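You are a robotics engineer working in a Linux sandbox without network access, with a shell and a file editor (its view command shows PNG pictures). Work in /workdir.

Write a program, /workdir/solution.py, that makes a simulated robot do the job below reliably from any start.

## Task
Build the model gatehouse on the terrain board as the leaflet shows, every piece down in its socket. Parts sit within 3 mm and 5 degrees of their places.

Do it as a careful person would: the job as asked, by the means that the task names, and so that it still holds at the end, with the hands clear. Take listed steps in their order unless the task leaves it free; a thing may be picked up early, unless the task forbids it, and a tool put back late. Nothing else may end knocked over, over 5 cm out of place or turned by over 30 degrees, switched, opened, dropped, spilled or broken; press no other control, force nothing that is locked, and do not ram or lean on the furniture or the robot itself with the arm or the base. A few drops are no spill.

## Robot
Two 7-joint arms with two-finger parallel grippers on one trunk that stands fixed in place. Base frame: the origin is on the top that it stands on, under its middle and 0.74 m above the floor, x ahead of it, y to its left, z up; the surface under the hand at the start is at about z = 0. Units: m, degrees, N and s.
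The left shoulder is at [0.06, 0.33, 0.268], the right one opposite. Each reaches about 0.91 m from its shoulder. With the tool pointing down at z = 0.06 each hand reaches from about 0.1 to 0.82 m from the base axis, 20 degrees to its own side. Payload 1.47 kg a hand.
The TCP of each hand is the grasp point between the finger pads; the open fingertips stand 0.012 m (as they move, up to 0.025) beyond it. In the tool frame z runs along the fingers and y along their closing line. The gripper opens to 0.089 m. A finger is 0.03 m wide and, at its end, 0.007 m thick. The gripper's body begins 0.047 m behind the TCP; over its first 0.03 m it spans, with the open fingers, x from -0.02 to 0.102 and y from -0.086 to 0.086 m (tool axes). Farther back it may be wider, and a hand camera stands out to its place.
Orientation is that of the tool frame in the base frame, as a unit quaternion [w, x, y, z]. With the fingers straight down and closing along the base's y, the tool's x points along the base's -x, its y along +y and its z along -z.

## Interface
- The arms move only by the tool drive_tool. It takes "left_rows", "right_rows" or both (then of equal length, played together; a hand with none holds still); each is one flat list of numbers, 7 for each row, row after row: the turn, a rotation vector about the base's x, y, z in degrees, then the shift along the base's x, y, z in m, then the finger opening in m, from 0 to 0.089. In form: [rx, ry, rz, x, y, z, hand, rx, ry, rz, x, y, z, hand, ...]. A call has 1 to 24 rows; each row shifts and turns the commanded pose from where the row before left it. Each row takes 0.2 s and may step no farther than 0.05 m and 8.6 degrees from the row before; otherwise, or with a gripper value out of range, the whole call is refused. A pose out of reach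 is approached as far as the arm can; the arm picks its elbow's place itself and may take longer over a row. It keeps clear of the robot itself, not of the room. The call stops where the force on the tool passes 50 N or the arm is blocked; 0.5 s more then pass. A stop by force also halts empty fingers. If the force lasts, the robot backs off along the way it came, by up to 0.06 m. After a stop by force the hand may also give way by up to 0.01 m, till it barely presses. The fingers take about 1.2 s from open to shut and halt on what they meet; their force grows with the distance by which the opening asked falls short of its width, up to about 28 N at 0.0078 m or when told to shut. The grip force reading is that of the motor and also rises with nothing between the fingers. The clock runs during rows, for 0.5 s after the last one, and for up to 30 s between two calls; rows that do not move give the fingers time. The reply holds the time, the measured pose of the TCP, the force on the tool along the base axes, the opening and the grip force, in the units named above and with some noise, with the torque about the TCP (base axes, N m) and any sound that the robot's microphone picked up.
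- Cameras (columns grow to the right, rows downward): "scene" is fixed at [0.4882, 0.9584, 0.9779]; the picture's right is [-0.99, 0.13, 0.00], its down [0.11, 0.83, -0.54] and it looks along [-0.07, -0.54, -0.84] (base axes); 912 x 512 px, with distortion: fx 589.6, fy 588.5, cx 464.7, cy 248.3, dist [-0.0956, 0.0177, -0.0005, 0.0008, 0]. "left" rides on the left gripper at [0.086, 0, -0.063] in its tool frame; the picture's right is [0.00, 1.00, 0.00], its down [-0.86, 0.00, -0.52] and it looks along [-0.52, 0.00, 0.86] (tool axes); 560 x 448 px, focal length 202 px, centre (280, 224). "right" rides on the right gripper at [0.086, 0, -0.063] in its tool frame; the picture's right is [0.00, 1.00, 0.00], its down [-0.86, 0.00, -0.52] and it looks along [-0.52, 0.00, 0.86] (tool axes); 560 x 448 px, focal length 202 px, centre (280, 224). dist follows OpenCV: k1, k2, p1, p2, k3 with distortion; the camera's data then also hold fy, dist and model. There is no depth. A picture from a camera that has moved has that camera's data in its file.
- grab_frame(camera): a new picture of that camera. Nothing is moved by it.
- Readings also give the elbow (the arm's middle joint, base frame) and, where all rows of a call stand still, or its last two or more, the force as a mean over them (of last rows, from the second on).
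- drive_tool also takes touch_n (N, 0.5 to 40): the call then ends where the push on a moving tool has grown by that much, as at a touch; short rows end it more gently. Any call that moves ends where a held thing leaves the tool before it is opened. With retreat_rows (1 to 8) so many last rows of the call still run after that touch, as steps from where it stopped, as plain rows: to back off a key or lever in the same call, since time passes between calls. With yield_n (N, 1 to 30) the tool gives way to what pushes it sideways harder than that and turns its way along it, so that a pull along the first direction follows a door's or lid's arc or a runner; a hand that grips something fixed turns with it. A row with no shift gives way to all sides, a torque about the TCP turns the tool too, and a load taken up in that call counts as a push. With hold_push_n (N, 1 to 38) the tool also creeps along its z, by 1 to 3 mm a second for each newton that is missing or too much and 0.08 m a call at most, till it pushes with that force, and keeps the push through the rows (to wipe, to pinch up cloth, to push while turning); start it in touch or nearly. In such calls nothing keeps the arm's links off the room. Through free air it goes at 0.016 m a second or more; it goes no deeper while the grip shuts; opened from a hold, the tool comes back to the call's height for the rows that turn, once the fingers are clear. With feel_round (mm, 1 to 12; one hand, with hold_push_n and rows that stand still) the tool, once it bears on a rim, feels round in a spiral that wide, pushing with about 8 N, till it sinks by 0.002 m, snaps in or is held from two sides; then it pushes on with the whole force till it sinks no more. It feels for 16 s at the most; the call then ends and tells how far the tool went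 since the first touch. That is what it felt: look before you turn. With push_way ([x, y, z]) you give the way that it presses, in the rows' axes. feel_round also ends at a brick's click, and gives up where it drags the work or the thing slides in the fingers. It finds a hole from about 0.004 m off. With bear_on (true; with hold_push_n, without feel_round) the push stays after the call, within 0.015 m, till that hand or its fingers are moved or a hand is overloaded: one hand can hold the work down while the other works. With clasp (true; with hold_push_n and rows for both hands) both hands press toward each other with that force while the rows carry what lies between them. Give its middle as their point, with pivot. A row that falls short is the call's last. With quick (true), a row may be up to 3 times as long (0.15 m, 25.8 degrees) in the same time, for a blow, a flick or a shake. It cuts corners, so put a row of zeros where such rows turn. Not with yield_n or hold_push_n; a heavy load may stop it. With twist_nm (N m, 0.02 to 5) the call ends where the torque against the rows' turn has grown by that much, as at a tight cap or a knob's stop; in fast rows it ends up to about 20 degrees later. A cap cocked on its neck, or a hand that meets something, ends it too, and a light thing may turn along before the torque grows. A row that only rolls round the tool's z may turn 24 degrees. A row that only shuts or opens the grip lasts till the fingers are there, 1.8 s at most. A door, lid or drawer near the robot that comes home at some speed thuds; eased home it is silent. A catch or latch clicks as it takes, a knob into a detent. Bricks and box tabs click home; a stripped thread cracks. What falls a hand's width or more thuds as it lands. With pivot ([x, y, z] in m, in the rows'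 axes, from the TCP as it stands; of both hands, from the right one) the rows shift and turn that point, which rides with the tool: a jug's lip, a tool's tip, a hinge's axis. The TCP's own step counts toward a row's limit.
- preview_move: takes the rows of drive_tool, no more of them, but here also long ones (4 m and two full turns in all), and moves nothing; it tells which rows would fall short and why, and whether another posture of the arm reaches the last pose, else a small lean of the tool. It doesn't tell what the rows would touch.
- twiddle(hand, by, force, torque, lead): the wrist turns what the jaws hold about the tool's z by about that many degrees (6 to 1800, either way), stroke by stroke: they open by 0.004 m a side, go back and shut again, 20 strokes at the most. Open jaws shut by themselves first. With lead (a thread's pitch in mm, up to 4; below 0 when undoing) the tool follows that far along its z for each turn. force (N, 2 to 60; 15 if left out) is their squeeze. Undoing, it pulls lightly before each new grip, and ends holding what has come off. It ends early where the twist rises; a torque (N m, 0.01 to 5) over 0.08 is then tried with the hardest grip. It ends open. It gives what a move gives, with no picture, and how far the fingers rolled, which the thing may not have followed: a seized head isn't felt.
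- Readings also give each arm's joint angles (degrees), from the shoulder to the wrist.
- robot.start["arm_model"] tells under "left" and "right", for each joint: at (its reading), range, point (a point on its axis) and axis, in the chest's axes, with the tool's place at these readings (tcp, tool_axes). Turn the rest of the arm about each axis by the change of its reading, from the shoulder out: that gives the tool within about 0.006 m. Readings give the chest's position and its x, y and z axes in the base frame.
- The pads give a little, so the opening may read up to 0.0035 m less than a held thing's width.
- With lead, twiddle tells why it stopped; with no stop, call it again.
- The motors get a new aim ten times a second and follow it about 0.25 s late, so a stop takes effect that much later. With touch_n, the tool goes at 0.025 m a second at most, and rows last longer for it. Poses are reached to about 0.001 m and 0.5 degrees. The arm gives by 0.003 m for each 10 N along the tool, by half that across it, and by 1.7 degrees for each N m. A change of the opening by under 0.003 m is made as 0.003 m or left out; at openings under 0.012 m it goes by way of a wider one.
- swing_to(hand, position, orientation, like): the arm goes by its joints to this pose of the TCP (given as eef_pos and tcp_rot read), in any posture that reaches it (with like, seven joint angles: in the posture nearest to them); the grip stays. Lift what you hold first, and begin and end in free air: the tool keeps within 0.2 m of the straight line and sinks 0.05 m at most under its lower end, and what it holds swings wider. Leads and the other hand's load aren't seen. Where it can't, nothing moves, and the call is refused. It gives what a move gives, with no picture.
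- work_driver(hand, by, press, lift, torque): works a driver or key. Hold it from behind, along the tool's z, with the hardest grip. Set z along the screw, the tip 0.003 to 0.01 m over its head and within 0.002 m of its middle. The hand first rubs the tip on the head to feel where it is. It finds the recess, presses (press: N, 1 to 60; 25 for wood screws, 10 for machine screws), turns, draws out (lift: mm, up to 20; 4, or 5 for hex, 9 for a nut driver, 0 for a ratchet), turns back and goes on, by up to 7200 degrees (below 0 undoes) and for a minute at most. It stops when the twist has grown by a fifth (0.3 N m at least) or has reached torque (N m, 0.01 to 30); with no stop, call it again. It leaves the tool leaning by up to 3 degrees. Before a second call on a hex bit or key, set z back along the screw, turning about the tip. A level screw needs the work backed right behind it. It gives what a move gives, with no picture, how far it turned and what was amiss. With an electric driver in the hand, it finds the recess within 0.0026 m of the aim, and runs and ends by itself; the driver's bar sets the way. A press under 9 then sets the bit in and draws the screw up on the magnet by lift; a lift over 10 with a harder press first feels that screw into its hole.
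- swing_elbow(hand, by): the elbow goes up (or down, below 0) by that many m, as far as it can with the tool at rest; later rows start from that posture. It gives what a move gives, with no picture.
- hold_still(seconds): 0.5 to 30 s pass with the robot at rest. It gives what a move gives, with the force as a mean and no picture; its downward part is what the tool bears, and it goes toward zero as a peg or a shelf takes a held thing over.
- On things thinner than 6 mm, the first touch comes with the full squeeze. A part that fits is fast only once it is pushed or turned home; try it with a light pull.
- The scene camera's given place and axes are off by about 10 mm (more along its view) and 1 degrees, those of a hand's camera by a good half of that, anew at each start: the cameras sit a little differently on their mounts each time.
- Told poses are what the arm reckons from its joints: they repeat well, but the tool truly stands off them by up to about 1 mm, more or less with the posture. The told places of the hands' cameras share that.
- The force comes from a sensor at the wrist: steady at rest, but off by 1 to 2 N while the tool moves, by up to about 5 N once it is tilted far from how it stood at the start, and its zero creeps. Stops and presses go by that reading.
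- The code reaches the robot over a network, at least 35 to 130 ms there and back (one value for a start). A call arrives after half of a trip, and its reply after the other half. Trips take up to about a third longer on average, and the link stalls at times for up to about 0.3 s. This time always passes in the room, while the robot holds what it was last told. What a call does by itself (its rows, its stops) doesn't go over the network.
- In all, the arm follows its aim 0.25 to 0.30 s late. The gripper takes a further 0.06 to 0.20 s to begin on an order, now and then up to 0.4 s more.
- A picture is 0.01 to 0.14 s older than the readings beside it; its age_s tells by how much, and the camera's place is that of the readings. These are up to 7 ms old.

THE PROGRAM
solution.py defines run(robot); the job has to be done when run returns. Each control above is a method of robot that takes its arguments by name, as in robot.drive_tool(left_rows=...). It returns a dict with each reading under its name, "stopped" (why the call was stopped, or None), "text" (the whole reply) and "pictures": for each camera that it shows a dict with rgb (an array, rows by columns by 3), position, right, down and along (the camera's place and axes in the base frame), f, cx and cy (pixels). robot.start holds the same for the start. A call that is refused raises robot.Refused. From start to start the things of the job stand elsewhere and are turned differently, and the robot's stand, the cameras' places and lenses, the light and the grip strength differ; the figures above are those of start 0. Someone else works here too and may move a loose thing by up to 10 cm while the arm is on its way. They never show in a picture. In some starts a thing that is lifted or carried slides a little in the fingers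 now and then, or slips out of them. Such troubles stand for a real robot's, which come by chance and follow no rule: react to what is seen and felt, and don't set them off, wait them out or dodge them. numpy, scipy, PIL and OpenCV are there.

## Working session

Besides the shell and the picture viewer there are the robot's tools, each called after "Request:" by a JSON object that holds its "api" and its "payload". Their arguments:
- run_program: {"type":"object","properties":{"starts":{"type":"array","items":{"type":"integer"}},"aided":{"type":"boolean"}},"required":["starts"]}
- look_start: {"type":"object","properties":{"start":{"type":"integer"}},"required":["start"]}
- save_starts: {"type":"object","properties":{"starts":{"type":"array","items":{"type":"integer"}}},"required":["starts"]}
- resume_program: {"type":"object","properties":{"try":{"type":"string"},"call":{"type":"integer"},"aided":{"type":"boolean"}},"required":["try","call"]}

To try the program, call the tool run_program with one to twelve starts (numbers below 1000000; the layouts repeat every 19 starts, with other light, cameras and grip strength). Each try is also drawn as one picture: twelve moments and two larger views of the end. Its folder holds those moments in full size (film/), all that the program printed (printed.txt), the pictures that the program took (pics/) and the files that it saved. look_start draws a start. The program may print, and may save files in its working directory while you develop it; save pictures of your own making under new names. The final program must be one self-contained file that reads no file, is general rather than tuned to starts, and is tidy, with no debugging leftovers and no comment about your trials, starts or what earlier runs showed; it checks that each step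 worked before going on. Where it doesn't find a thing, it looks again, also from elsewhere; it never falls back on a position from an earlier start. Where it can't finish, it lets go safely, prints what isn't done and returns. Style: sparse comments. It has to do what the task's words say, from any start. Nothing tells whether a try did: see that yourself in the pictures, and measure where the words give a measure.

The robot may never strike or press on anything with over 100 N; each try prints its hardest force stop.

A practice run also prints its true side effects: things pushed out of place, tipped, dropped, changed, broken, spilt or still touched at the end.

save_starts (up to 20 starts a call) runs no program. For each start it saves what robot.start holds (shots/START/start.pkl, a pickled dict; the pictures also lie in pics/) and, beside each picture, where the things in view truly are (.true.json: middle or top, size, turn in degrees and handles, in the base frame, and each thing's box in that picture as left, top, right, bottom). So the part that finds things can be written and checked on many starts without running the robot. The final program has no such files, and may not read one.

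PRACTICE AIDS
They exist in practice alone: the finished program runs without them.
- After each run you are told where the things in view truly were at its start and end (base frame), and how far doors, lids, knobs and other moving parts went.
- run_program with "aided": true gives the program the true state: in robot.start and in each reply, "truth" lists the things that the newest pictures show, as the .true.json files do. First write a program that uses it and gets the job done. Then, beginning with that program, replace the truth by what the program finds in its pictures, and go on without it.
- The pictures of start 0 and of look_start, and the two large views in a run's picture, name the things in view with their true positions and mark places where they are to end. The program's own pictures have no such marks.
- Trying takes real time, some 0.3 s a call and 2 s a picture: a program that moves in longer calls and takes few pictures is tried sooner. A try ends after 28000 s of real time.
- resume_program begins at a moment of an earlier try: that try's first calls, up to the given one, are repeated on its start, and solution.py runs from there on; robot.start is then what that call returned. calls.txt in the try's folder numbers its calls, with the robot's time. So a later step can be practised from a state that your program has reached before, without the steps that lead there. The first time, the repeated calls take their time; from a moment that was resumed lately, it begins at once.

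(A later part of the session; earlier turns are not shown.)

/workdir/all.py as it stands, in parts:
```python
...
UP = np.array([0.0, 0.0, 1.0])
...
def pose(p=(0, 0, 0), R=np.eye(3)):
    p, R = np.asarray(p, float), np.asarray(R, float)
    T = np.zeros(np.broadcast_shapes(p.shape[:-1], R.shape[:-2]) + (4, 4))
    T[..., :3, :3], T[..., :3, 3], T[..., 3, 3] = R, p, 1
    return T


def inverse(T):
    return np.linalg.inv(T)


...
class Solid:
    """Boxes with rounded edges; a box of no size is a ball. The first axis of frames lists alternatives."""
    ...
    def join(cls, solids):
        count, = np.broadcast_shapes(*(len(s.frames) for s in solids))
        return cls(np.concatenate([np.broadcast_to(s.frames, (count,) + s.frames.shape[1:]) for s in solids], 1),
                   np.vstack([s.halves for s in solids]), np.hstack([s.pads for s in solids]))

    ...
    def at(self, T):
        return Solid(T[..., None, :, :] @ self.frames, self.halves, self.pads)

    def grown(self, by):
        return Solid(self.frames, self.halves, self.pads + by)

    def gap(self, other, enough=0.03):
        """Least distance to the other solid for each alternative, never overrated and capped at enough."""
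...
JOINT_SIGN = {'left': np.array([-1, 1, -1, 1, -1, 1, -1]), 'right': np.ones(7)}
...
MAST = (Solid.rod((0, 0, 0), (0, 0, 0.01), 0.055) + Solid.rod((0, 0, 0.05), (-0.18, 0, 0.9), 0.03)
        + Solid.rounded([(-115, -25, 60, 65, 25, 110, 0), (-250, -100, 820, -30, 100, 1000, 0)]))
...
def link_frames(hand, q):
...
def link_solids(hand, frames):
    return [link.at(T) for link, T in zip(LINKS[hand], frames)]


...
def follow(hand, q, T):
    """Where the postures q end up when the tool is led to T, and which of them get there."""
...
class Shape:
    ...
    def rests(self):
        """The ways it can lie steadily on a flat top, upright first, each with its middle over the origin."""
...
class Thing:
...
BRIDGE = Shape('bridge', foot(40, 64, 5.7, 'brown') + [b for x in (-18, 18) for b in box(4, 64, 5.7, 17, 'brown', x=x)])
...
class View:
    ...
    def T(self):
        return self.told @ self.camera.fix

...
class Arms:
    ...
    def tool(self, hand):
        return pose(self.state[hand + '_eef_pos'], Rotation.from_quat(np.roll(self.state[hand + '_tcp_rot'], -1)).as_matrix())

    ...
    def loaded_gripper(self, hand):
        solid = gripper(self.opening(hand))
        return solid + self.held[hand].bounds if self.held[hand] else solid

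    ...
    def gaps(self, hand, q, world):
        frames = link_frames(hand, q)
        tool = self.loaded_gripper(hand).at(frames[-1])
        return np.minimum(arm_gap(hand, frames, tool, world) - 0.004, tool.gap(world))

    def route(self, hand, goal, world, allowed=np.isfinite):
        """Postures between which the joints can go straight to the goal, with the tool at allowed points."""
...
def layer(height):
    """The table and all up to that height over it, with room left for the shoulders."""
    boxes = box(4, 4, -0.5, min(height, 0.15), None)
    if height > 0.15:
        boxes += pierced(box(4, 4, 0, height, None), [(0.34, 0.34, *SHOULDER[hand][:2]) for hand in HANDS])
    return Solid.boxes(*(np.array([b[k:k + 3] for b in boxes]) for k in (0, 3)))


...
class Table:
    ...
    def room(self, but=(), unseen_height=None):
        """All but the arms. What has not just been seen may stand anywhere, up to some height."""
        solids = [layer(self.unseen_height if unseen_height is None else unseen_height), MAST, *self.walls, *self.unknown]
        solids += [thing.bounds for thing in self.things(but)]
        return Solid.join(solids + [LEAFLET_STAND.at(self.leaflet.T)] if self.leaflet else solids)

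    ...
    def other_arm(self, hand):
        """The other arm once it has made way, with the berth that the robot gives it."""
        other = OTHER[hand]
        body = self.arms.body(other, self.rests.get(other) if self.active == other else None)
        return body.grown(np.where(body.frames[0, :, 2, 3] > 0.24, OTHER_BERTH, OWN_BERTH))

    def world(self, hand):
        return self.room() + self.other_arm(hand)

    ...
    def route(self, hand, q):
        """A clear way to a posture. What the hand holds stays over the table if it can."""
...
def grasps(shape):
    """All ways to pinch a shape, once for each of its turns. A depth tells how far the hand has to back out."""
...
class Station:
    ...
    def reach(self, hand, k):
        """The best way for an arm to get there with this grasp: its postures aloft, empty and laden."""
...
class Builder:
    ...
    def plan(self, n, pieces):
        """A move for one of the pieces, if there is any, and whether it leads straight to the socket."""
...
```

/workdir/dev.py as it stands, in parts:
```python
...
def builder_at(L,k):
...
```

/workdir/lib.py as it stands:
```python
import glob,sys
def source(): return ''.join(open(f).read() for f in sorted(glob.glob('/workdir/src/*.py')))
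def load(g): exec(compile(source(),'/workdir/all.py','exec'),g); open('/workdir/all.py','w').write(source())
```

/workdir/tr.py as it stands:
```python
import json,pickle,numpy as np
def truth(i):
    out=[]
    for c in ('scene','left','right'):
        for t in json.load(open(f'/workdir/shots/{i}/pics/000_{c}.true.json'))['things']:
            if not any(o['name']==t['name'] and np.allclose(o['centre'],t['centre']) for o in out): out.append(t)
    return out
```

```bash
cd /workdir && cat src/h_build.py
```

```text
# ---------------------------------------------------------------- building

HOVER = 0.005
GUIDED = 0.045  # A piece that is this far in a deep slot may be let go; it slides home by itself.
NUDGES = np.array([(0, 0), (0, 0), (0, 0), (1.2, 0), (-1.2, 0), (0, 1), (0, -1), (2.4, 0), (-2.4, 0)]) * MM
AWKWARD = 7
PATIENCE = 30
CIRCLES = (2, 3, 5, 5)


def host_of(n):
    """The step whose piece has the socket for piece n; None for the board."""
    return max((k for k in range(n) if np.allclose(STEPS[k].place[:2, 3], STEPS[n].place[:2, 3])), default=None)


class Builder:
    def __init__(self, robot):
        self.arms = Arms(robot)
        self.table = Table(self.arms)
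        self.move, self.goal, self.checked = None, None, True
        self.searches = Counter()

    def due(self):
        return [n for n in range(len(STEPS)) if n not in self.table.placed]

    def seat(self, n):
        """Where piece n belongs, given how the piece that bears it sits."""
        host = host_of(n)
        if host is None:
            return self.table.board.T @ STEPS[n].place
        return self.table.placed[host].T @ inverse(STEPS[host].place) @ STEPS[n].place

    def plan(self, n, pieces):
        """A move for one of the pieces, if there is any, and whether it leads straight to the socket."""
        table, seat = self.table, Thing(STEPS[n].shape, self.seat(n))
        for play in (LEEWAY, RELEASE):
            ends = [(Station(table, piece, [piece], play), piece.shape is seat.shape and Station(table, seat, [piece], RELEASE))
                    for piece in pieces]
            moves = [(move, True) for source, socket in ends if socket and (move := best_move(source, socket, 12))]
            if all(move.cost > AWKWARD for move, _ in moves):
                moves += [(move, False) for source, socket in ends if (move := detour(source, socket))]
            if moves:
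                return min(moves, key=lambda option: option[0].cost)
        return None, False

    def approach(self, *goals, step=0.02, touch=5):
        if self.arms.drive(self.move.hand, *goals, step=step, touch_n=touch):
            raise Trouble('the hand met something')

    def withdraw(self):
        arms, hand, room = self.arms, self.move.hand, self.table.room()
        if arms.loaded_gripper(hand).at(arms.tool(hand)).gap(room) < MARGIN - 0.003:
            away = backed(arms.tool(hand), 0 if arms.held[hand] else self.move.source.grasps.depths[self.move.take])
            arms.drive(hand, away, raised(away, rise(arms.loaded_gripper(hand).at(away), room)))

    def come_to_piece(self):
        """Brings the fingers up to the piece, with a look on the way. From then on its place is in doubt."""
        arms, table, (_, hand, source, k, _, _) = self.arms, self.table, self.move
        piece, grasp, depth = source.piece, source.grasps.tools[k], source.grasps.depths[k]
        self.goal = source.tools[k]
        arms.grip(hand, source.openings[k])
        table.go(hand, source.reach(hand, k).empty)
        table.check_round(piece, table.picture(hand))
        self.approach(backed(piece.T @ grasp, depth + 0.01))
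        table.check_round(piece, table.picture(hand))
        table.lose(piece)
        return backed(piece.T @ grasp, depth), piece.T @ grasp

    def slide(self, piece):
        arms, table = self.arms, self.table
        self.move = drag(table, piece)
        if not self.move:
            table.lose(piece)
            raise Trouble(f'there is no way to take the {piece.shape.name}')
        hand, shift = self.move.hand, pose(self.move.target.piece.middle - piece.middle)
        before, tool = self.come_to_piece()
        arms.drive(hand, before, tool, raised(tool, -0.006), step=0.003, touch_n=2)
        arms.drive(hand, shift @ arms.tool(hand), step=0.005, hold_push_n=4)
        piece.T, self.checked = shift @ piece.T, False

    def take(self):
        arms, table, (_, hand, source, k, _, leave) = self.arms, self.table, self.move
        piece, grasp, width = source.piece, source.grasps.tools[k], source.grasps.widths[k]
        self.approach(*self.come_to_piece(), step=0.004, touch=4)
        tips = apply(piece.T @ grasp, np.array([(x, 0, tip_reach(width)) for x in (-0.015, 0.015)]))
        if 0 < tips[:, 2].min() - apply(piece.T, piece.shape.corners)[:, 2].min() < 3.5 * MM and arms.tool(hand)[2, 2] < -0.9:
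            # A flat piece is only caught if the fingertips close right along the ground.
            arms.drive(hand, raised(arms.tool(hand), -0.01), step=0.001, touch_n=2)
            arms.drive(hand, backed(arms.tool(hand), tip_reach(width) - tip_reach(arms.opening(hand))))
        arms.grip(hand, 0)
        if abs(arms.opening(hand) - width) > 0.002:
            arms.grip(hand, source.openings[k])
            raise Trouble(f'the fingers did not close on the {piece.shape.name} as they should')
        table.lost.remove(piece)
        miss = inverse(arms.tool(hand)) @ piece.T @ grasp
        miss = pose(miss[:3, 3] * [1, 0, 1], rot(1, turn_between(np.eye(4), miss)[1]))
        arms.held[hand], arms.grasped = Thing(piece.shape, miss @ inverse(source.grasps.tools[leave])), width
        self.withdraw()

    def see_held(self, view):
        """Where the view shows the held piece. It can have slid down, or turned, between the pads."""
        held, tool, others = self.arms.held[self.move.hand], view.tool, self.table.things()
        sideways = unit(np.cross(tool[:3, 1], UP))
        pads = pose(apply(tool, 0.01 * UP), np.column_stack([sideways, tool[:3, 1], np.cross(sideways, tool[:3, 1])]))
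        kept = tool @ held.T
        pitched = pads @ pose(R=rot(1, np.arange(-24, 25, 3) * DEG)) @ inverse(pads) @ kept
        options = [(0, kept, 0.6, 0.2)]
        for starts, aside, doubt, *play in (([kept], 0, 0.04, 0.6, 0.1), (pitched, 0, 0.04, 2, 0.1),
                                            (pitched, np.arange(-12, 13, 1.5), 0.06, 2, 1)):
            slides = grid(aside * MM, np.arange(-30, 10) * MM).reshape(-1, 3) @ pads[:3, [0, 2, 1]].T
            found = [(score, doubt + 0.17 * apart(T, kept)[1], T) for score, T in search(held.shape, starts, slides, [view], others)]
            options += [(*option[1:], *play) for option in sorted(found, key=lambda option: option[1] - option[0])[:3]]
        fits = [Thing(held.shape, T) for _, T, _, _ in options]
        for fit, (_, _, pitch, aside) in zip(fits, options):
            fit.T = align([fit], [view], others, pads, (0.3, pitch, 0.5, aside, 1, 1.5), (3, 2, 1.5)) @ fit.T
        worth = np.minimum(coverage(fits, view, others) / 0.8, 1) * [merit(fit, [view], others) for fit in fits]
        worth -= [doubt for doubt, *_ in options]
        best = np.argmax(worth) if max(worth) > 0.35 else 0
        if best:
            held.T = inverse(tool) @ fits[best].T
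        return fits[best]

    def aim(self, n):
        """The tool's pose with the held piece in its socket, as a picture from here has it."""
        table, view = self.table, self.table.picture(self.move.hand)
        held = self.see_held(view)
        rim = raised(self.seat(n), STEPS[n].depth)[:3, 3]
        seat = table.see_model(view, rim, [held])
        if host := table.placed.get(host_of(n)):
            seen = Thing(host.shape, seat @ host.T)
            seat = align([seen], [view], table.things([host]) + [held], pose(rim), (0, 0, 1, 1, 1, 0.5), (3, 2, 1.5)) @ seat
        seat = raised(level(raised(seat @ self.seat(n), STEPS[n].depth)), -STEPS[n].depth)
        return seat @ inverse(held.T) @ view.tool

    def has_room(self, tool):
        return gripper(self.arms.opening(self.move.hand)).at(tool).gap(self.table.room(unseen_height=-TOUCHING)) > 0.5 * MM

    def hover(self, goal, height):
        arms, hand = self.arms, self.move.hand
        tool, above = arms.tool(hand), raised(goal, height)
        if (above - tool)[2, 3] > 0:
            arms.drive(hand, raised(tool, (above - tool)[2, 3]))
        elif arms.drive(hand, raised(above, (tool - above)[2, 3]), above, touch_n=4):
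            arms.drive(hand, raised(arms.tool(hand), 0.01))

    def insert(self, n):
        arms, hand, depth = self.arms, self.move.hand, STEPS[n].depth
        seated, home = self.aim(n), min(depth / 2, 0.0035) + max(depth - GUIDED, 0)
        for along, across in NUDGES:
            for _ in range(3):
                if not self.has_room(raised(seated, max(depth - GUIDED, MM))):
                    raise Trouble(f'the {STEPS[n].shape.name} sits badly in the fingers')
                self.hover(seated, depth + HOVER)
                seated = self.aim(n)
                if np.less(apart(arms.tool(hand), raised(seated, depth + HOVER)), (3 * MM, 3 * DEG)).all():
                    break
            goal = pose(along * np.cross(seated[:3, 1], UP) + across * seated[:3, 1]) @ seated
            above = raised(goal, max((arms.tool(hand) - goal)[2, 3] - 2 * MM, depth + 2 * MM))
            touched = arms.drive(hand, above, raised(goal, -2 * MM), step=0.0015, touch_n=3)
            seated = self.aim(n)
            if touched and host_of(n) is None and home < (arms.tool(hand) - seated)[2, 3] < depth + 1.5 * MM:
                arms.feel_round(hand)
                seated = self.aim(n)
            short = (arms.tool(hand) - seated)[2, 3]
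            if short < home:
                return
            if touched and abs(short - depth) < 0.007:
                lower = short - np.clip(short, depth - 2 * MM, depth + 0.3 * MM)
                self.take_rim_height(lower)
                seated = raised(seated, lower)
        raise Trouble(f'the {STEPS[n].shape.name} does not go into its socket')

    def take_rim_height(self, lower):
        """A piece that meets the rim early hangs lower, and so farther along the camera's ray, than it seemed."""
        held, tool = self.arms.held[self.move.hand], self.arms.tool(self.move.hand)
        ray = (held.T[:3, 3] - CAMERA) * [1, 0, 1]
        held.T = pose(ray * lower / max(-tool[2, :3] @ ray, 0.5 * length(ray))) @ held.T

    def release(self):
        arms, hand = self.arms, self.move.hand
        arms.held[hand] = None
        arms.grip(hand, min(arms.opening(hand) + RELEASE, WIDE_OPEN))
        self.withdraw()

    def place(self, n):
        table, (_, hand, _, _, socket, k) = self.table, self.move
        self.goal = socket.tools[k]
        table.go(hand, socket.reach(hand, k).laden)
        self.insert(n)
        piece = table.placed[n] = Thing(STEPS[n].shape, self.seat(n))
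        self.release()
        view = table.tied(table.picture(hand), piece.middle)
        self.checked = self.tells(view, piece) and self.seated(n, piece, [view]) and bool(self.due())

    def landing(self, piece):
        """The tool's pose that leaves the held piece there, as level as the hand has room for."""
        view = self.table.picture(self.move.hand)
        held, corners = inverse(view.tool) @ self.see_held(view).T, piece.shape.corners
        for share in np.linspace(0, 1, 5):
            tool = between(piece.T @ inverse(held), self.goal, share)
            tool = raised(tool, apply(piece.T, corners)[:, 2].min() - apply(tool @ held, corners)[:, 2].min())
            if self.has_room(raised(tool, 0.004)):
                break
        return tool

    def set_down(self, station, k):
        arms, table, hand = self.arms, self.table, self.move.hand
        piece = Thing(station.piece.shape, station.tools[k] @ inverse(station.grasps.tools[self.move.leave]))
        self.goal = station.tools[k]
        table.go(hand, station.reach(hand, k).laden)
        self.hover(self.landing(piece), 0.025)
        goal = self.landing(piece)
        arms.drive(hand, raised(goal, 0.012), raised(goal, -0.008), step=0.002, touch_n=3)
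        table.loose.append(piece)
        self.release()
        table.check_round(piece, table.picture(hand))

    def put_aside(self):
        _, hand, source, take, _, leave = self.move
        count = len(source.tools)
        alike = np.arange(leave, leave + count, count // len(source.piece.shape.turns)) % count
        options = ((station, k) for station in free_stations(self.table, source.piece) for k in alike
                   if station.costs[k] < 2 + station.slant[k] and station.reach(hand, k))
        self.set_down(*next(options, (source, take)))

    def tells(self, view, piece):
        """Whether the view can tell how a piece sits. The portcullis only shows that at a slant to its face."""
        slant = abs(unit(piece.middle - view.T[:3, 3]) @ piece.T[:3, 1])
        return share_seen(view, piece, self.table.things([piece])) > 0.25 and (piece.shape is not PORTCULLIS or 0.35 < slant < 0.9)

    def seated(self, n, piece, views):
        """Whether the views show the piece down in socket n rather than on its rim, askew or beside it."""
        others, rim = self.table.things([piece]), min(STEPS[n].depth, 0.008)
        down = settle(piece, views, others, (0, 0, 1.2, 0.7, 0.7, 0), (3, 2, 1.5))
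        starts = [raised(piece.T, rim)] + [raised(piece.T, rim / 2) @ pose(R=rot(axis, angle * DEG))
                                           for axis in (0, 1) for angle in (-9, 9)]
        if piece.shape is PORTCULLIS:
            starts += [piece.T @ pose((0, y * MM, 0)) for y in (-19, -14, 14, 19)]
        fits = [settle(Thing(piece.shape, T), views, others, (3, 3, 3, 2, 2, 1.5)) for T in starts]
        rivals = [merit(fit, views, others) - 0.04 for fit in fits if np.greater(fit.off(down.T), (2.5 * MM, 4 * DEG)).any()]
        floor = 0.3 if piece.shape is CHEST else 0.42  # The chest's bands only show when they glint.
        if merit(down, views, others) < max([floor, *rivals]):
            return False
        piece.T = down.T
        return True

    def look_at(self, thing, side, earlier=()):
        point = thing.middle + 0.05 * UP * (thing.shape is BOARD)
        view = self.table.look(point, 0.25, earlier=earlier, way=unit(side * thing.T[:3, 1] * (thing.shape is PORTCULLIS) - UP))
        return view and self.table.tied(view, point)

    def inspect(self):
        """Looks the model over; what is no longer in its place counts as lost."""
        table, views = self.table, []
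        doubted, shown = sorted(table.placed), {n: [] for n in table.placed}
        for attempt in range(8 if table.placed else 1):
            thing = table.placed[doubted[attempt % len(doubted)]] if attempt > 2 else table.board
            if view := self.look_at(thing, (-1) ** attempt, views):
                views.append(view)
                for n in doubted:
                    shown[n] += [view] * int(self.tells(view, table.placed[n]))
                doubted = [n for n in doubted if len(shown[n]) < 2 or not self.seated(n, table.placed[n], shown[n])]
                if not doubted:
                    break
        if not views:
            raise Trouble('the model cannot be looked at')
        for n in reversed(doubted):
            if shown[n] and n not in map(host_of, table.placed) and not self.seated(n, table.placed[n], shown[n]):
                table.lost.append(table.placed.pop(n))
        self.checked = True

    def open_sockets(self, shape):
        return [n for n in self.due() if STEPS[n].shape is shape and host_of(n) not in self.due()]

    def in_slot(self, n):
        """The piece, if it has dropped into its deep slot."""
        piece = Thing(STEPS[n].shape, self.seat(n))
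        views = [view for side in (-1, 1) if (view := self.look_at(piece, side)) and self.tells(view, piece)]
        piece.T = self.seat(n)
        return piece if views and self.seated(n, piece, views) else None

    def recover(self, lost):
        """Looks for a lost thing, farther afield each time. It may have ended up in its socket."""
        table, sockets, thing = self.table, self.open_sockets(lost.shape), None
        if self.searches[lost] == len(CIRCLES):
            raise Stuck(f'a {lost.shape.name} was not found')
        radii = RADII[:CIRCLES[self.searches[lost]]]
        self.searches[lost] += 1
        hints = [self.seat(n) for n in sockets]
        if lost.shape is PORTCULLIS:
            thing = sockets and lost.off(hints[0])[0] < 0.2 and self.in_slot(sockets[0])
            hints += [block.T @ IN_BLOCK for block in table.loose if block.shape is BLOCK]
        if thing := thing or table.seek(lost, [T for T in hints if lost.off(T)[0] > 0.01], radii):
            table.regain(lost, thing)
            for n in sockets:
                if np.less(thing.off(self.seat(n)), (2.5 * MM, 4 * DEG)).all():
                    table.loose.remove(thing)
                    table.placed[n] = Thing(thing.shape, self.seat(n))

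    def fetch(self, n):
        """Takes a piece to socket n, unless something that lies on the board has to be cleared away first."""
        table, shape = self.table, STEPS[n].shape
        over_board = Solid.boxes(BOARD.lo.min(0) + 0.01 * UP, BOARD.hi.max(0) + 0.2 * UP).at(table.board.T)
        pieces = sorted((thing for thing in table.loose if thing.bounds.gap(over_board) < 0), key=lambda thing: thing.middle[2])[-1:]
        if pieces:
            self.searches.clear()
        pieces = pieces or [thing for thing in table.loose if thing.shape is shape]
        if not pieces:
            if all(thing.shape is not shape for thing in table.lost):
                table.lost.append(Thing(shape, self.seat(n)))
            return self.recover(next(thing for thing in table.lost if thing.shape is shape))
        self.move, straight = self.plan(n, pieces)
        if not self.move:
            return self.slide(pieces[0])
        self.take()
        if straight:
            self.place(n)
        else:
            self.set_down(self.move.target, self.move.leave)

    def get_clear(self):
        arms, hand = self.arms, self.table.active
        if self.move and hand == self.move.hand:
            self.withdraw()
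            if arms.held[hand]:
                self.put_aside()
            if arms.asked[hand] == 0:
                arms.grip(hand, arms.grasped)
        self.move = self.goal = None

    def build(self):
        table, tries = self.table, Counter()
        table.survey()
        while self.due() or not self.checked:
            tries[len(table.placed)] += 1
            if tries[len(table.placed)] > PATIENCE:
                raise Stuck('too many attempts came to nothing')
            try:
                self.get_clear()
                lost = min(table.lost, key=lambda thing: self.searches[thing], default=None)
                if lost and self.searches[lost] < 1 + self.checked:
                    self.recover(lost)
                elif not self.checked:
                    self.inspect()
                else:
                    self.fetch(self.due()[0])
            except Trouble as trouble:
                print(f'Trouble: {trouble}.')
                self.checked = False
                if isinstance(trouble, Dropped):
                    table.lost.append(trouble.piece)
                elif self.goal is not None:
                    table.bad_tools.append(self.goal)

    def finish(self):
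        """Leaves nothing in the hands and gets them away from the model."""
        arms, hand = self.arms, self.table.active
        with suppress(Trouble, Stuck):
            self.get_clear()
        with suppress(Trouble, Stuck):
            if hand and arms.held[hand]:
                arms.drive(hand, raised(arms.tool(hand), -arms.tool(hand)[2, 3]), step=0.004, touch_n=3)
                self.release()
        with suppress(Stuck):
            for _ in range(3):
                with suppress(Trouble):
                    self.table.make_way()


def run(robot):
    builder = Builder(robot)
    try:
        builder.build()
    except (Trouble, Stuck) as reason:
        print(f'Giving up: {reason}.')
    builder.finish()
    if builder.due():
        print('Not in place:', ', '.join(STEPS[n].shape.name for n in builder.due()) + '.')
    else:
        print('All pieces are in their sockets.' if builder.checked else 'All pieces are set, but the last check failed.')
```

```bash
cd /workdir && cat dev.py && cat tail_dbg.py && cat n.sh && ls runs | tail -30
```

```text
import lib;lib.load(globals())
import pickle,time,json
from tr import truth
NAMES={'grey tower storey':GREY,'beige tower storey':BEIGE,'battlement':BATTLEMENT,'yellow banner':BANNER,'red roof':ROOF,'gate arch':ARCH,'portcullis':PORTCULLIS,'curtain wall':WALL,'wooden bridge':BRIDGE,'treasure chest':CHEST,'slotted block':BLOCK,'terrain board':BOARD,'gatehouse leaflet':LEAFLET}
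def thing_of(t):
    s=NAMES.get(t['name'])
    if s is None: return None
    T=pose(t['centre'][:2]+[t['foot_top_z'][0]],rot(2,t['yaw']*DEG))
    return Thing(s,T@LEAFLET_LEAN if s is LEAFLET else T)
def robot_solid(d,cam,pad=0.0):
    out=[MAST]
    for h in HANDS:
        F=link_frames(h,np.radians(d[h+'_joint angles'])*JOINT_SIGN[h]);w=np.array(d[h+'_grip_width'])
        g=(PALM+fingers(w) if h==cam else gripper(w)).at(F[-1]);g.pads=g.pads+pad
        out+=[STANDS[h],g]+link_solids(h,F)
    return Solid.join(out)
def start_views(i):
    d=pickle.load(open(f'shots/{i}/start.pkl','rb'))
    return [View(d['pictures'][c],Camera(),robot_solid(d,c,.005)) for c in ('scene','left','right')]
def draw(view,things,K=1,others=(),crop=None,size=300):
    im=np.clip(view.rgb,0,255)[...,::-1].copy();im[~view.free]=im[~view.free]*.5+[60,0,60];im=(255*(im/255.)**.8).astype(np.uint8)
    o=np.zeros(2);sz=(int(im.shape[1]*K),int(im.shape[0]*K))
    if crop is not None:
        uv=view.project(apply(crop.T,crop.shape.corners));m=(uv.min(0)+uv.max(0))/2;r=(uv.max(0)-uv.min(0)).max()/2*1.25+6;K=size/2/r;o=size/2-K*m;sz=(size,size)
    im=cv2.warpAffine(im,np.array([[K,0,o[0]],[0,K,o[1]]],float),sz,flags=cv2.INTER_CUBIC)
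    for t in things:
        p,_=visible_edges(view,t,[x for x in (*things,*others) if x is not t])
        for u in view.project(p)*K+o: cv2.circle(im,tuple(u.round().astype(int).tolist()),1 if K>2.5 else 0,(0,255,0) if t.shape is not BOARD else (0,0,255),-1)
    return im
def sheet(ims,cols,name='v/a.png'):
    h=max(i.shape[0] for i in ims);w=max(i.shape[1] for i in ims)
    ims=[np.pad(i,((0,h-i.shape[0]),(0,w-i.shape[1]),(0,0))) for i in ims]
    while len(ims)%cols: ims.append(ims[0]*0)
    cv2.imwrite(name,np.vstack([np.hstack(ims[k:k+cols]) for k in range(0,len(ims),cols)]))
_pload=pickle.load
def _load(f):
    L=_pload(f)
    if isinstance(L,dict) and 'shots' in L:
        for s in L['shots']:
            if s['picture']['rgb'].ndim<3: s['picture']['rgb']=cv2.imdecode(s['picture']['rgb'],1)
    return L
pickle.load=_load
class FakeRobot:
    class Refused(Exception): pass
    def __init__(s,start): s.start=start
def load_log(d,fix=True):
    L=pickle.load(open(d+'/log.pkl','rb'));arms=Arms(FakeRobot(L['shots'][0]['state']))
    if fix and 'fix' in L:
        for k,f in [(k,L['fix'][k]) for k in HANDS]: arms.cameras[k].fix=f;arms.cameras[k].slack=MM
    V=[]
    for s in L['shots']:
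        arms.state=s['state'];v=arms.view(s['name'],s['picture']);v.name=s['name'];v.shot=s;V.append(v)
    return L,arms,V
def log_truth(L,shots=None):
    out=[]
    for s in shots or L['shots']:
        for t in s['truth'] or []:
            if not any(o['name']==t['name'] and np.allclose(o['centre'],t['centre'],atol=.002) for o in out): out.append(t)
    return out
def table_from(d):
    L,arms,V=load_log(d);arms.robot.start=dict(L['shots'][0]['state'],pictures={s['name']:s['picture'] for s in L['shots'][:2]})
    t=Table(arms);t.views=V;t.board=Thing(BOARD,L['board']);t.leaflet=Thing(LEAFLET,L['leaflet']);t.rests=L['rests'];t.unseen_height=LOOSE_HEIGHT;t.find_walls(.005)
    return L,arms,t
def truth_table(i):
    d=pickle.load(open(f'shots/{i}/start.pkl','rb'));arms=Arms(FakeRobot(d));t=Table(arms)
    import glob;logs=sorted(glob.glob(f'runs/00[78]_start{i}/log.pkl'))
    T=[x for x in map(thing_of,log_truth(pickle.load(open(logs[-1],'rb'))) if logs else truth(i)) if x]
    t.board=[x for x in T if x.shape is BOARD][0];lf=[x for x in T if x.shape is LEAFLET]
    t.leaflet=lf[0] if lf else Thing(LEAFLET,t.board.T@pose((0,.36,0))@LEAFLET_LEAN)
    t.loose=[x for x in T if x.shape not in (BOARD,LEAFLET)]
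    global find_top
    old=find_top;find_top=lambda *a:(t.board.T@pose((0,.06,0)),np.array([.75,.45]));t.find_walls(.005);find_top=old
    t.unseen_height=LOOSE_HEIGHT;t.choose_rests()
    for h in HANDS: d[h+'_joint angles']=np.degrees(t.rests[h])*JOINT_SIGN[h]
    return t
SHAPES={s.name:s for s in NAMES.values()}
def world_of(shot):
    w=shot['world'];return Thing(BOARD,w['board']),[Thing(SHAPES[n],T) for n,T in w['loose']],{k:Thing(STEPS[k].shape,T) for k,T in w['placed'].items()}
def tool_of(shot):
    a=Arms(FakeRobot(shot['state']));return a.tool(shot['name'])
def held_of(shot):
    h=shot['held'][shot['name']];return h and Thing(SHAPES[h[0]],tool_of(shot)@h[1])
def one_view(L,k):
    s=L['shots'][k];arms=Arms(FakeRobot(s['state']));arms.cameras[s['name']].fix=s['fix'];arms.cameras[s['name']].slack=MM
    v=arms.view(s['name'],s['picture']);v.shot=s;return v
def builder_at(L,k):
    s=L['shots'][k];arms=Arms(FakeRobot(dict(L['shots'][0]['state'],pictures={x['name']:x['picture'] for x in L['shots'][:2]})))
    b=Builder(arms.robot);t=b.table;a=b.arms;a.state=s['state']
    for h in HANDS: a.cameras[h].fix=L['fix'][h];a.cameras[h].slack=MM
    t.board,t.loose,t.placed=world_of(s);t.leaflet=Thing(LEAFLET,L['leaflet']);t.rests=L['rests'];t.unseen_height=LOOSE_HEIGHT;t.active=s['name']
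    global find_top
    old=find_top;find_top=lambda *a:(L['top'],L['half']);t.find_walls(.005);find_top=old
    for h in HANDS: a.held[h]=s['held'][h] and Thing(SHAPES[s['held'][h][0]],s['held'][h][1].copy())
    return b

# ---- development harness
import pickle, time, traceback
LOG = {'shots': [], 'notes': []}
LINES = []
def note(*a):
    LINES.append(' '.join(str(x) for x in a))
def mm(v): return np.round(np.asarray(v) * 1000, 1).tolist()
def dg(v): return np.round(np.degrees(v), 1).tolist()
_view, _call, _drive = Arms.view, Arms.call, Arms.drive
BUILDER = [None]
def snapshot():
    b = BUILDER[0]
    if not b: return None
    t = b.table
    return dict(board=t.board and t.board.T, leaflet=t.leaflet and t.leaflet.T, loose=[(x.shape.name, x.T) for x in t.loose], placed={k: x.T for k, x in t.placed.items()})
def _logged_view(self, name, picture=None):
    truth = self.state.get('truth')
    if picture is None:
        reply = self.robot.grab_frame(camera=name); picture = reply['pictures'][name]; truth = reply.get('truth')
    view = _view(self, name, picture)
    view.number = len(LOG['shots'])
    note('  picture', view.number, name)
    LOG['shots'].append(dict(name=name, picture=dict(picture, rgb=cv2.imencode('.png', picture['rgb'], [cv2.IMWRITE_PNG_COMPRESSION, 1])[1]), truth=truth, fix=self.cameras[name].fix.copy(), world=snapshot(),
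                             held={h: t and (t.shape.name, t.T) for h, t in self.held.items()},
                             state={k: v for k, v in self.state.items() if k not in ('pictures', 'arm_model', 'truth')}))
    return view
Arms.view = _logged_view
CALLS = [0]
def _logged_call(self, control, **a):
    CALLS[0] += 1
    try:
        return _call(self, control, **a)
    except Trouble as e:
        note('  !call', control, e, *([a['hand'], 'from', np.degrees(self.joints(a['hand'])).round().tolist(), 'to', (np.array(a['like']) * JOINT_SIGN[a['hand']]).round().tolist(), 'other', np.degrees(self.joints(OTHER[a['hand']])).round().tolist()] if control == 'swing_to' else [])); raise
    finally:
        why = self.state['stopped']
        if why and (control == 'swing_to' or 'as much as was asked' not in why): note('  STOPPED', control, sorted(a), why)
        for h in HANDS:
            if length(self.force(h)) > 12: note('  FORCE', h, control, sorted(a), self.force(h).round(1).tolist())
Arms.call = _logged_call
def _logged_drive(self, hand, *a, **k):
    before = self.tool(hand); goal = a[-1]
    stopped = _drive(self, hand, *a, **k)
    T = self.tool(hand)
    note('  drive', mm(goal[:3, 3] - before[:3, 3]), 'miss', mm(T[:3, 3] - goal[:3, 3]), dg(turn_between(goal, T)), 'F', self.force(hand).round(1).tolist(), 'w', mm(self.opening(hand)), 'TOUCH' if 'as much as was asked' in stopped else stopped[:70])
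    return stopped
Arms.drive = _logged_drive
def spy(cls, name, tell):
    old = getattr(cls, name)
    def new(self, *a, **k):
        try:
            out = old(self, *a, **k)
        except Exception as e:
            note('!', name, type(e).__name__, e); raise
        try:
            text = tell(self, out, *a)
        except Exception as e:
            text = f'{name} spy {e!r}'
        if text: note(text)
        return out
    setattr(cls, name, new)
def _plan(b, out, n, pieces):
    m = out[0]
    if not m: return f'STEP {n} no move'
    g = m.source.grasps.tools[m.take]
    return f'STEP {n} {STEPS[n].shape.name} t={b.arms.state["time_s"]:.0f} {m.hand} cost {m.cost:.1f} at {m.source.piece.middle.round(2).tolist()} grasp {mm(g[:3,3])} z {g[:3,2].round(2).tolist()} final {out[1]}'
spy(Builder, 'plan', _plan)
_see_held = Builder.see_held
def _logged_held(b, view):
    hand = b.move.hand
    before = b.arms.held[hand].T.copy(); fit = _see_held(b, view); LOG['shots'][view.number]['held_fit'] = fit.T; D = inverse(view.tool) @ fit.T @ inverse(before)
    tr = [t for t in LOG['shots'][view.number]['truth'] or [] if length(np.array(t['centre']) - fit.middle) < .03]
    note('  held', 'kept' if np.allclose(before, b.arms.held[hand].T) else 'SLID', mm(D[:3, 3]), dg(turn_between(np.eye(4), D)), 'ev', np.round(evidence(fit, [view]), 2).tolist(),
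         *(['true-fit', mm((np.array(tr[0]['centre']) - fit.middle) @ view.tool[:3, :3]), 'zspan', mm(np.ptp(tr[0]['foot_top_z']) - fit.shape.size[2])] if tr else []))
    return fit
Builder.see_held = _logged_held
_sees = Table.sees
def _logged_sees(t, thing, view, *a):
    before = thing.T.copy(); ok = _sees(t, thing, view, *a)
    worth = merit(thing, [view], t.things([thing]))
    if not ok or worth < .5 or not a or a[0] > .3: note('  sees', thing.shape.name, ok, mm(thing.T[:3, 3] - before[:3, 3]), dg(turn_between(before, thing.T)[2]), round(worth, 2))
    return ok
Table.sees = _logged_sees
_see_model = Table.see_model
def _logged_model(t, view, point, others=()):
    before = t.board.T.copy(); rest = _see_model(t, view, point, others); D = t.board.T @ inverse(before)
    note('  model moved', mm(apply(D, point) - point), dg(turn_between(np.eye(4), D)[2]), 'rest', mm(apply(rest, point) - point), dg(turn_between(np.eye(4), rest)), 'ev', round(evidence(Thing(BOARD, rest @ t.board.T), [view], t.things([t.board]) + list(others))[0], 2))
    return rest
Table.see_model = _logged_model
spy(Builder, 'seated', lambda b, out, n, p, views: f'  seated {n} {out} views {len(views)} merit {merit(p, views, b.table.things([p])):.2f}')
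spy(Arms, 'feel_round', lambda a, out, hand: f'  FEEL {a.force(hand).round(1).tolist()} {a.state["stopped"]}')
spy(Builder, 'take_rim_height', lambda b, out, lower: f'  RIM lower {mm(lower)}')
for name in ('take', 'place', 'set_down', 'put_aside', 'inspect', 'slide'):
    spy(Builder, name, lambda b, out, *a, name=name: f'  done {name}' if name not in ('take', 'place') else None)
spy(Table, 'take_stock', lambda t, out: f'stock {len(t.loose)} unknown {[(s.frames[0,0,:2,3].round(2).tolist(), (s.halves[0,:2]*2).round(2).tolist()) for s in t.unknown]}')
spy(Table, 'seek', lambda t, out, lost, h, radii: f'  FOUND {out.shape.name} {out.middle.round(3).tolist()} up {out.T[2,:3].round(2).tolist()}' if out else f'  NOTFOUND {lost.shape.name} {radii[-1]}')
spy(Builder, 'in_slot', lambda b, out, n: f'  INSLOT {bool(out)}')
spy(Table, 'study', lambda t, out, guess, views: f'  study {guess.shape.name} {guess.middle.round(3).tolist()} -> {out[0]:.2f} {out[1] and out[1].middle.round(3).tolist()} cpu {time.process_time():.0f}')
spy(Table, 'look', lambda t, out, *a: None if out else f'  no look at {a[0].round(2).tolist()}')
def finish(b, t0):
    t = b.table
    LOG.update(board=t.board and t.board.T, leaflet=t.leaflet and t.leaflet.T, fix={k: c.fix for k, c in b.arms.cameras.items()}, top=t.top, half=t.half_sides, rests=t.rests, world=snapshot())
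    print('rim hits', sum('RIM' in l for l in LINES), 'feels', sum('FEEL' in l for l in LINES), 'slides', sum('SLID' in l for l in LINES), 'placed', len(t.placed), 'views', len(LOG['shots']), 'calls', CALLS[0], 'time', b.arms.state['time_s'], 'real', round(time.time() - t0), 'cpu', round(time.process_time()), 'MB', __import__('resource').getrusage(0).ru_maxrss // 1000)
    pickle.dump(LOG, open('log.pkl', 'wb')); open('notes.txt', 'w').write('\n'.join(LINES) + '\n')
_init = Builder.__init__
def _kept_init(b, robot):
    _init(b, robot); BUILDER[0] = b
Builder.__init__ = _kept_init
_run = run
def run(robot):
    t0 = time.time()
    try:
        _run(robot)
    except Exception:
        print(traceback.format_exc()[-600:])
    finish(BUILDER[0], t0)
#!/bin/bash
# short notes: n.sh run from to
sed -n "/^STEP $2 /,/^STEP $3 /p" runs/$1/notes.txt | grep -v -e "model moved" -e "STOPPED.*as much as" -e "drive.*[0-9] $" | sed -e 's/ F \[.*\] w/ w/' -e 's/curtain //' | awk '/picture/{p=$2;next}{print (p?"#" p:"") $0;p=""}' | cut -c1-${4:-150}
030_start25
030_start27
030_start35
030_start37
031_start35
032_start4
033_start38
033_start45
033_start48
033_start49
033_start54
033_start56
034_start39
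034_start40
034_start41
034_start42
034_start43
034_start44
035_start44
035_start46
035_start47
035_start50
035_start51
035_start52
036_start50
036_start51
036_start53
036_start55
036_start57
036_start60
```

```bash
cd /workdir && grep -n -B12 -A3 "board is not where" runs/036_start57/notes.txt | cut -c1-190 | head -60; echo ------; grep -n -B4 -A2 "no clear way" runs/036_start53/notes.txt | cut -c1-170 | head -50; for r in runs/03[3-6]*; do echo $r $(grep -c "board is not where" $r/printed.txt) $(grep -c "no clear way" $r/printed.txt); done
```

```text
363-STEP 11 banner t=789 left cost 6.7 at [0.67, 0.61, 0.01] grasp [0.0, 25.1, 49.5] z [-0.0, -1.0, -0.0] final True
364-  picture 118 left
365-  sees banner True [0.3, -0.9, 0.0] -0.3 0.76
366-  drive [0.2, -0.2, -80.7] miss [-0.4, 0.4, 0.5] [0.1, -0.1, -0.3] F [-0.2, 0.6, -0.6] w 44.0 
367-  picture 119 left
368-  sees banner True [0.3, 0.1, 0.0] -0.1 0.79
369-  drive [1.3, -2.0, -25.8] miss [0.5, -0.6, -0.0] [0.0, 0.0, -0.1] F [0.0, 0.8, -0.2] w 44.0 
370-  drive [0.0, 0.0, -10.0] miss [-0.2, 0.1, 4.0] [0.0, 0.0, 0.0] F [-0.4, 0.4, 0.2] w 44.0 TOUCH
371-  drive [-0.0, 0.1, 1.3] miss [-0.1, 0.0, -0.6] [0.1, -0.1, 0.0] F [-0.3, 0.7, -0.5] w 44.0 
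372-  drive [0.0, 0.0, 120.0] miss [-0.5, 0.4, -0.4] [0.0, 0.0, 0.0] F [-0.2, 0.8, -0.6] w 26.0 
373-  picture 120 left
374-  held kept [0.2, 0.1, -0.0] [0.0, -0.4, 0.0] ev [0.88, 0.58] true-fit [2.9, 0.7, 1.8] zspan -0.0
375:! place Trouble the board is not where it was
376-  picture 121 left
377-  held kept [0.0, 0.2, -0.1] [-0.0, -0.1, 0.0] ev [0.85, 0.87] true-fit [2.7, -0.2, 0.6] zspan -58.0
378-  drive [-0.3, 0.3, -99.7] miss [-0.3, -0.1, 0.3] [-0.2, 0.0, -0.1] F [0.0, 0.4, -0.6] w 26.0 
------
377-  picture 120 right
378-  sees bridge True [-0.2, 0.3, 0.0] 0.1 0.83
379-  drive [-0.0, 0.4, -25.4] miss [-0.6, 0.1, -0.1] [-0.3, -0.0, -0.2] F [0.1, 0.4, 0.0] w 58.5 
380-  drive [0.0, 0.0, 110.0] miss [-0.2, -0.4, -0.2] [0.0, 0.0, 0.2] F [0.1, 0.4, -0.3] w 40.0 
381:! place Trouble there is no clear way
382-  picture 121 right
383-  held SLID [-0.3, -0.1, -1.5] [0.0, 1.9, 0.1] ev [0.84, 0.84] true-fit [-1.2, -0.1, 0.7] zspan 1.0
--
421-  picture 130 right
422-  sees bridge True [0.3, 0.8, 0.0] -0.0 0.83
423-  drive [0.4, 0.7, -26.1] miss [0.0, 0.5, 0.2] [0.2, 0.0, -0.2] F [0.1, 0.1, -0.1] w 58.0 
424-  drive [0.0, 0.0, 110.0] miss [-0.5, -0.3, -0.2] [0.0, 0.0, 0.0] F [0.4, 0.1, -0.6] w 40.0 
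425:! place Trouble there is no clear way
426-  picture 131 right
427-  held kept [-0.1, -0.1, 0.3] [-0.0, 0.1, 0.1] ev [0.82, 0.88] true-fit [0.5, 0.0, -0.3] zspan 0.0
--
467-  picture 141 right
468-  sees bridge True [0.3, 0.2, 0.0] 0.1 0.85
469-  drive [0.1, 0.0, -25.3] miss [0.1, 0.5, -0.6] [-0.2, 0.2, 0.0] F [0.7, 0.0, -0.1] w 58.0 
470-  drive [0.0, 0.0, 140.0] miss [0.4, 0.0, 0.6] [-0.0, -0.0, -0.2] F [0.3, 0.0, -0.3] w 40.0 
471:! place Trouble there is no clear way
472-  picture 142 right
473-  held kept [-0.1, 0.1, 0.0] [0.0, 0.3, -0.0] ev [0.85, 0.86] true-fit [-1.0, 0.3, -0.7] zspan 0.0
runs/033_start38 0 0
runs/033_start45 0 1
runs/033_start48 0 0
runs/033_start49 0 0
runs/033_start54 0 0
runs/033_start56 0 0
runs/034_start39 0 1
runs/034_start40 0 0
runs/034_start41 0 0
runs/034_start42 0 0
runs/034_start43 0 0
runs/034_start44 0 0
runs/035_start44 0 0
runs/035_start46 0 0
runs/035_start47 0 0
runs/035_start50 0 0
runs/035_start51 0 0
runs/035_start52 0 0
runs/036_start50 0 0
runs/036_start51 0 0
runs/036_start53 0 3
runs/036_start55 0 0
runs/036_start57 1 0
runs/036_start60 0 1
```

```bash
cd /workdir && export OMP_NUM_THREADS=1 && cat > t59.py <<'E'
from dev import *
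L=pickle.load(open('runs/036_start53/log.pkl','rb'))
b=builder_at(L,119);t=b.table;a=b.arms
pieces=[x for x in t.loose if x.shape is BRIDGE]
t0=time.time();m,st=b.plan(13,pieces);print(m.hand,m.cost,st,time.time()-t0)
s=m.source.reach(m.hand,m.take);e=m.target.reach(m.hand,m.leave)
print(np.degrees(s.laden).round(),np.degrees(e.laden).round())
h=m.hand
a.state=dict(a.state);a.state[h+'_joint angles']=np.degrees(s.laden)*JOINT_SIGN[h];a.state[h+'_grip_width']=0.04
t.loose.remove(pieces[0]);a.held[h]=Thing(BRIDGE,inverse(m.source.grasps.tools[m.leave]))
w=t.world(h)
print('gaps',a.gaps(h,np.array([s.laden,e.laden]),w), link_frames(h,np.array([s.laden,e.laden]))[-1][:,:3,3].round(3))
print('line',(a.gaps(h,np.linspace(s.laden,e.laden,20),w)*1000).round())
for i in range(6):
    t0=time.time()
    try: r=t.route(h,e.laden);print(len(r),round(time.time()-t0,1))
    except Trouble as x: print(x,round(time.time()-t0,1))
E
python3 t59.py; grep -n "^STEP 13" runs/036_start53/notes.txt
```

```text
right 3.2638861106841315 True 1.432582139968872
[ 55. -36.  -0. 163.  -0.  53. -43.] [  76.   10.    0.  118.    0.   52. -104.]
gaps [0.01996579 0.01203371] [[ 0.212 -0.114  0.144]
 [ 0.184  0.151  0.151]]
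line [ 20.  25.  26.  26.  26.  26.  26.  23.   7.  -3. -13. -15. -17. -17.
 -17. -20. -22. -13.   4.  12.]
there is no clear way 1.5
there is no clear way 1.4
there is no clear way 1.5
there is no clear way 1.5
there is no clear way 1.4
there is no clear way 1.3
373:STEP 13 bridge t=884 right cost 3.7 at [0.21, -0.13, 0.01] grasp [0.0, 20.0, 33.8] z [0.0, 0.0, -1.0] final True
417:STEP 13 bridge t=968 right cost 4.2 at [0.24, -0.09, 0.01] grasp [0.0, 24.0, 33.8] z [0.0, 0.0, -1.0] final True
463:STEP 13 bridge t=1049 right cost 5.6 at [0.24, -0.09, 0.01] grasp [0.0, 20.0, 33.8] z [0.0, 0.0, -1.0] final True
509:STEP 13 bridge t=1151 left cost 6.6 at [0.24, -0.09, 0.01] grasp [-0.0, -5.2, 34.7] z [0.0, 0.71, -0.71] final True
```

```bash
cd /workdir && export OMP_NUM_THREADS=1 && cat >> t59.py <<'E'
parts=dict(mast=MAST,other=t.other_arm(h),room=t.room(),model=Solid.join([x.bounds for x in t.placed.values()]),layer=layer(t.unseen_height))
def show(q):
    F=link_frames(h,q);tool=a.loaded_gripper(h).at(F[-1]);links=link_solids(h,F)
    for n,p in parts.items(): print(' ',n,'tool',(tool.gap(p)*1000).round(),'links',[(l.gap(p)*1000).round().tolist() for l in links if l.gap(p).min()<.03])
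q=e.laden[None];T=link_frames(h,q)[-1]
qs=[q[0]]
for z in (.03,.06,.1,.16,.24):
    q,ok=follow(h,q,pose(z*UP)@T);qs.append(q[0])
show(np.array(qs));print(np.degrees(qs).round())
show(np.linspace(s.laden,e.laden,10))
print(np.degrees(t.rests['left']).round(), t.board.T[:3,3], np.degrees(np.arctan2(t.board.T[1,0],t.board.T[0,0])))
E
sed -i 's/for i in range(6):/for i in range(0):/' t59.py; python3 t59.py
```

```text
right 3.2638861106841315 True 1.506932020187378
[ 55. -36.  -0. 163.  -0.  53. -43.] [  76.   10.    0.  118.    0.   52. -104.]
gaps [0.01996579 0.01203371] [[ 0.212 -0.114  0.144]
 [ 0.184  0.151  0.151]]
line [ 20.  25.  26.  26.  26.  26.  26.  23.   7.  -3. -13. -15. -17. -17.
 -17. -20. -22. -13.   4.  12.]
  mast tool [30. 30. 30. 30. 30. 30.] links []
  other tool [ 19.  11.  10.   6.  -6. -17.] links [[16.0, 11.0, 6.0, 7.0, 8.0, 11.0]]
  room tool [19. 19. 20. 20. 30. 30.] links []
  model tool [19. 19. 20. 20. 30. 30.] links []
  layer tool [27. 30. 30. 30. 30. 30.] links []
[[  76.   10.    0.  118.    0.   52. -104.]
 [  76.    8.    0.  116.    0.   57. -104.]
 [  76.    6.    0.  113.    0.   61. -104.]
 [  76.    4.    0.  108.    0.   68. -104.]
 [  76.    3.    0.   99.    0.   77. -104.]
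 [  76.    5.    0.   84.    0.   91. -104.]]
  mast tool [30. 30. 30. 30. 30. 30. 30. 30. 30. 30.] links []
  other tool [30. 30. 30. 30. 30. 30. 30. 30. 30. 19.] links [[30.0, 30.0, 30.0, 30.0, 30.0, 30.0, 30.0, 30.0, 30.0, 16.0]]
  room tool [ 20.  30.  30.  30.  -0. -15. -17. -19. -15.  19.] links []
  model tool [ 30.  30.  30.  30.  -0. -15. -17. -19. -15.  19.] links []
  layer tool [20. 30. 30. 30. 30. 30. 30. 30. 30. 27.] links []
[105. -30.   0. 110.   0. 100.   0.] [ 0.2655027   0.15054494 -0.00077321] -90.03557297900021
```

```bash
cd /workdir && export OMP_NUM_THREADS=1 && cat >> t59.py <<'E'
for g in (0,-.006,-.01,-.012):
  for i in range(3):
    t0=time.time()
    try: r=a.route(h,e.laden,t.room()+t.other_arm(h).grown(g));print(g,len(r),round(time.time()-t0,1))
    except Trouble as x: print(g,x,round(time.time()-t0,1))
E
python3 t59.py | tail -12; for r in 033_start45 034_start39 036_start60; do grep -B3 -A1 "no clear way" runs/$r/notes.txt | cut -c1-170; echo; done
```

```text
0 there is no clear way 0.8
0 there is no clear way 0.8
0 there is no clear way 0.7
-0.006 there is no clear way 0.8
-0.006 there is no clear way 1.1
-0.006 there is no clear way 0.7
-0.01 2 0.6
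-0.01 3 0.6
-0.01 there is no clear way 1.1
-0.012 2 0.6
-0.012 there is no clear way 0.9
-0.012 2 0.6
  model moved [-0.1, 0.1, 0.0] 0.0 rest [-0.0, -0.0, 0.0] [-0.0, 0.1, -0.0] ev 0.91
  seated 2 True views 1 merit 0.82
STEP 3 gate arch t=336 left cost 2.3 at [0.02, -0.18, 0.03] grasp [0.0, 0.2, 41.2] z [-0.0, -0.26, -0.97] final True
! take Trouble there is no clear way
  picture 50 left

  RIM lower 6.5
! place Trouble the beige storey does not go into its socket
  drive [0.0, 0.0, 20.0] miss [-0.4, -1.1, -0.5] [-0.4, 0.2, 0.5] F [-0.4, -0.1, 0.3] w 52.0 
! set_down Trouble there is no clear way
! put_aside Trouble there is no clear way
  picture 116 right

  model moved [0.1, 0.1, 0.0] 0.1 rest [-0.0, 0.0, 0.4] [0.1, 0.1, 0.0] ev 0.82
  seated 11 True views 1 merit 0.79
STEP 12 roof t=753 left cost 1.7 at [0.19, -0.27, 0.03] grasp [-0.0, -1.7, 26.6] z [0.0, 0.26, -0.97] final True
! take Trouble there is no clear way
  picture 102 left
```

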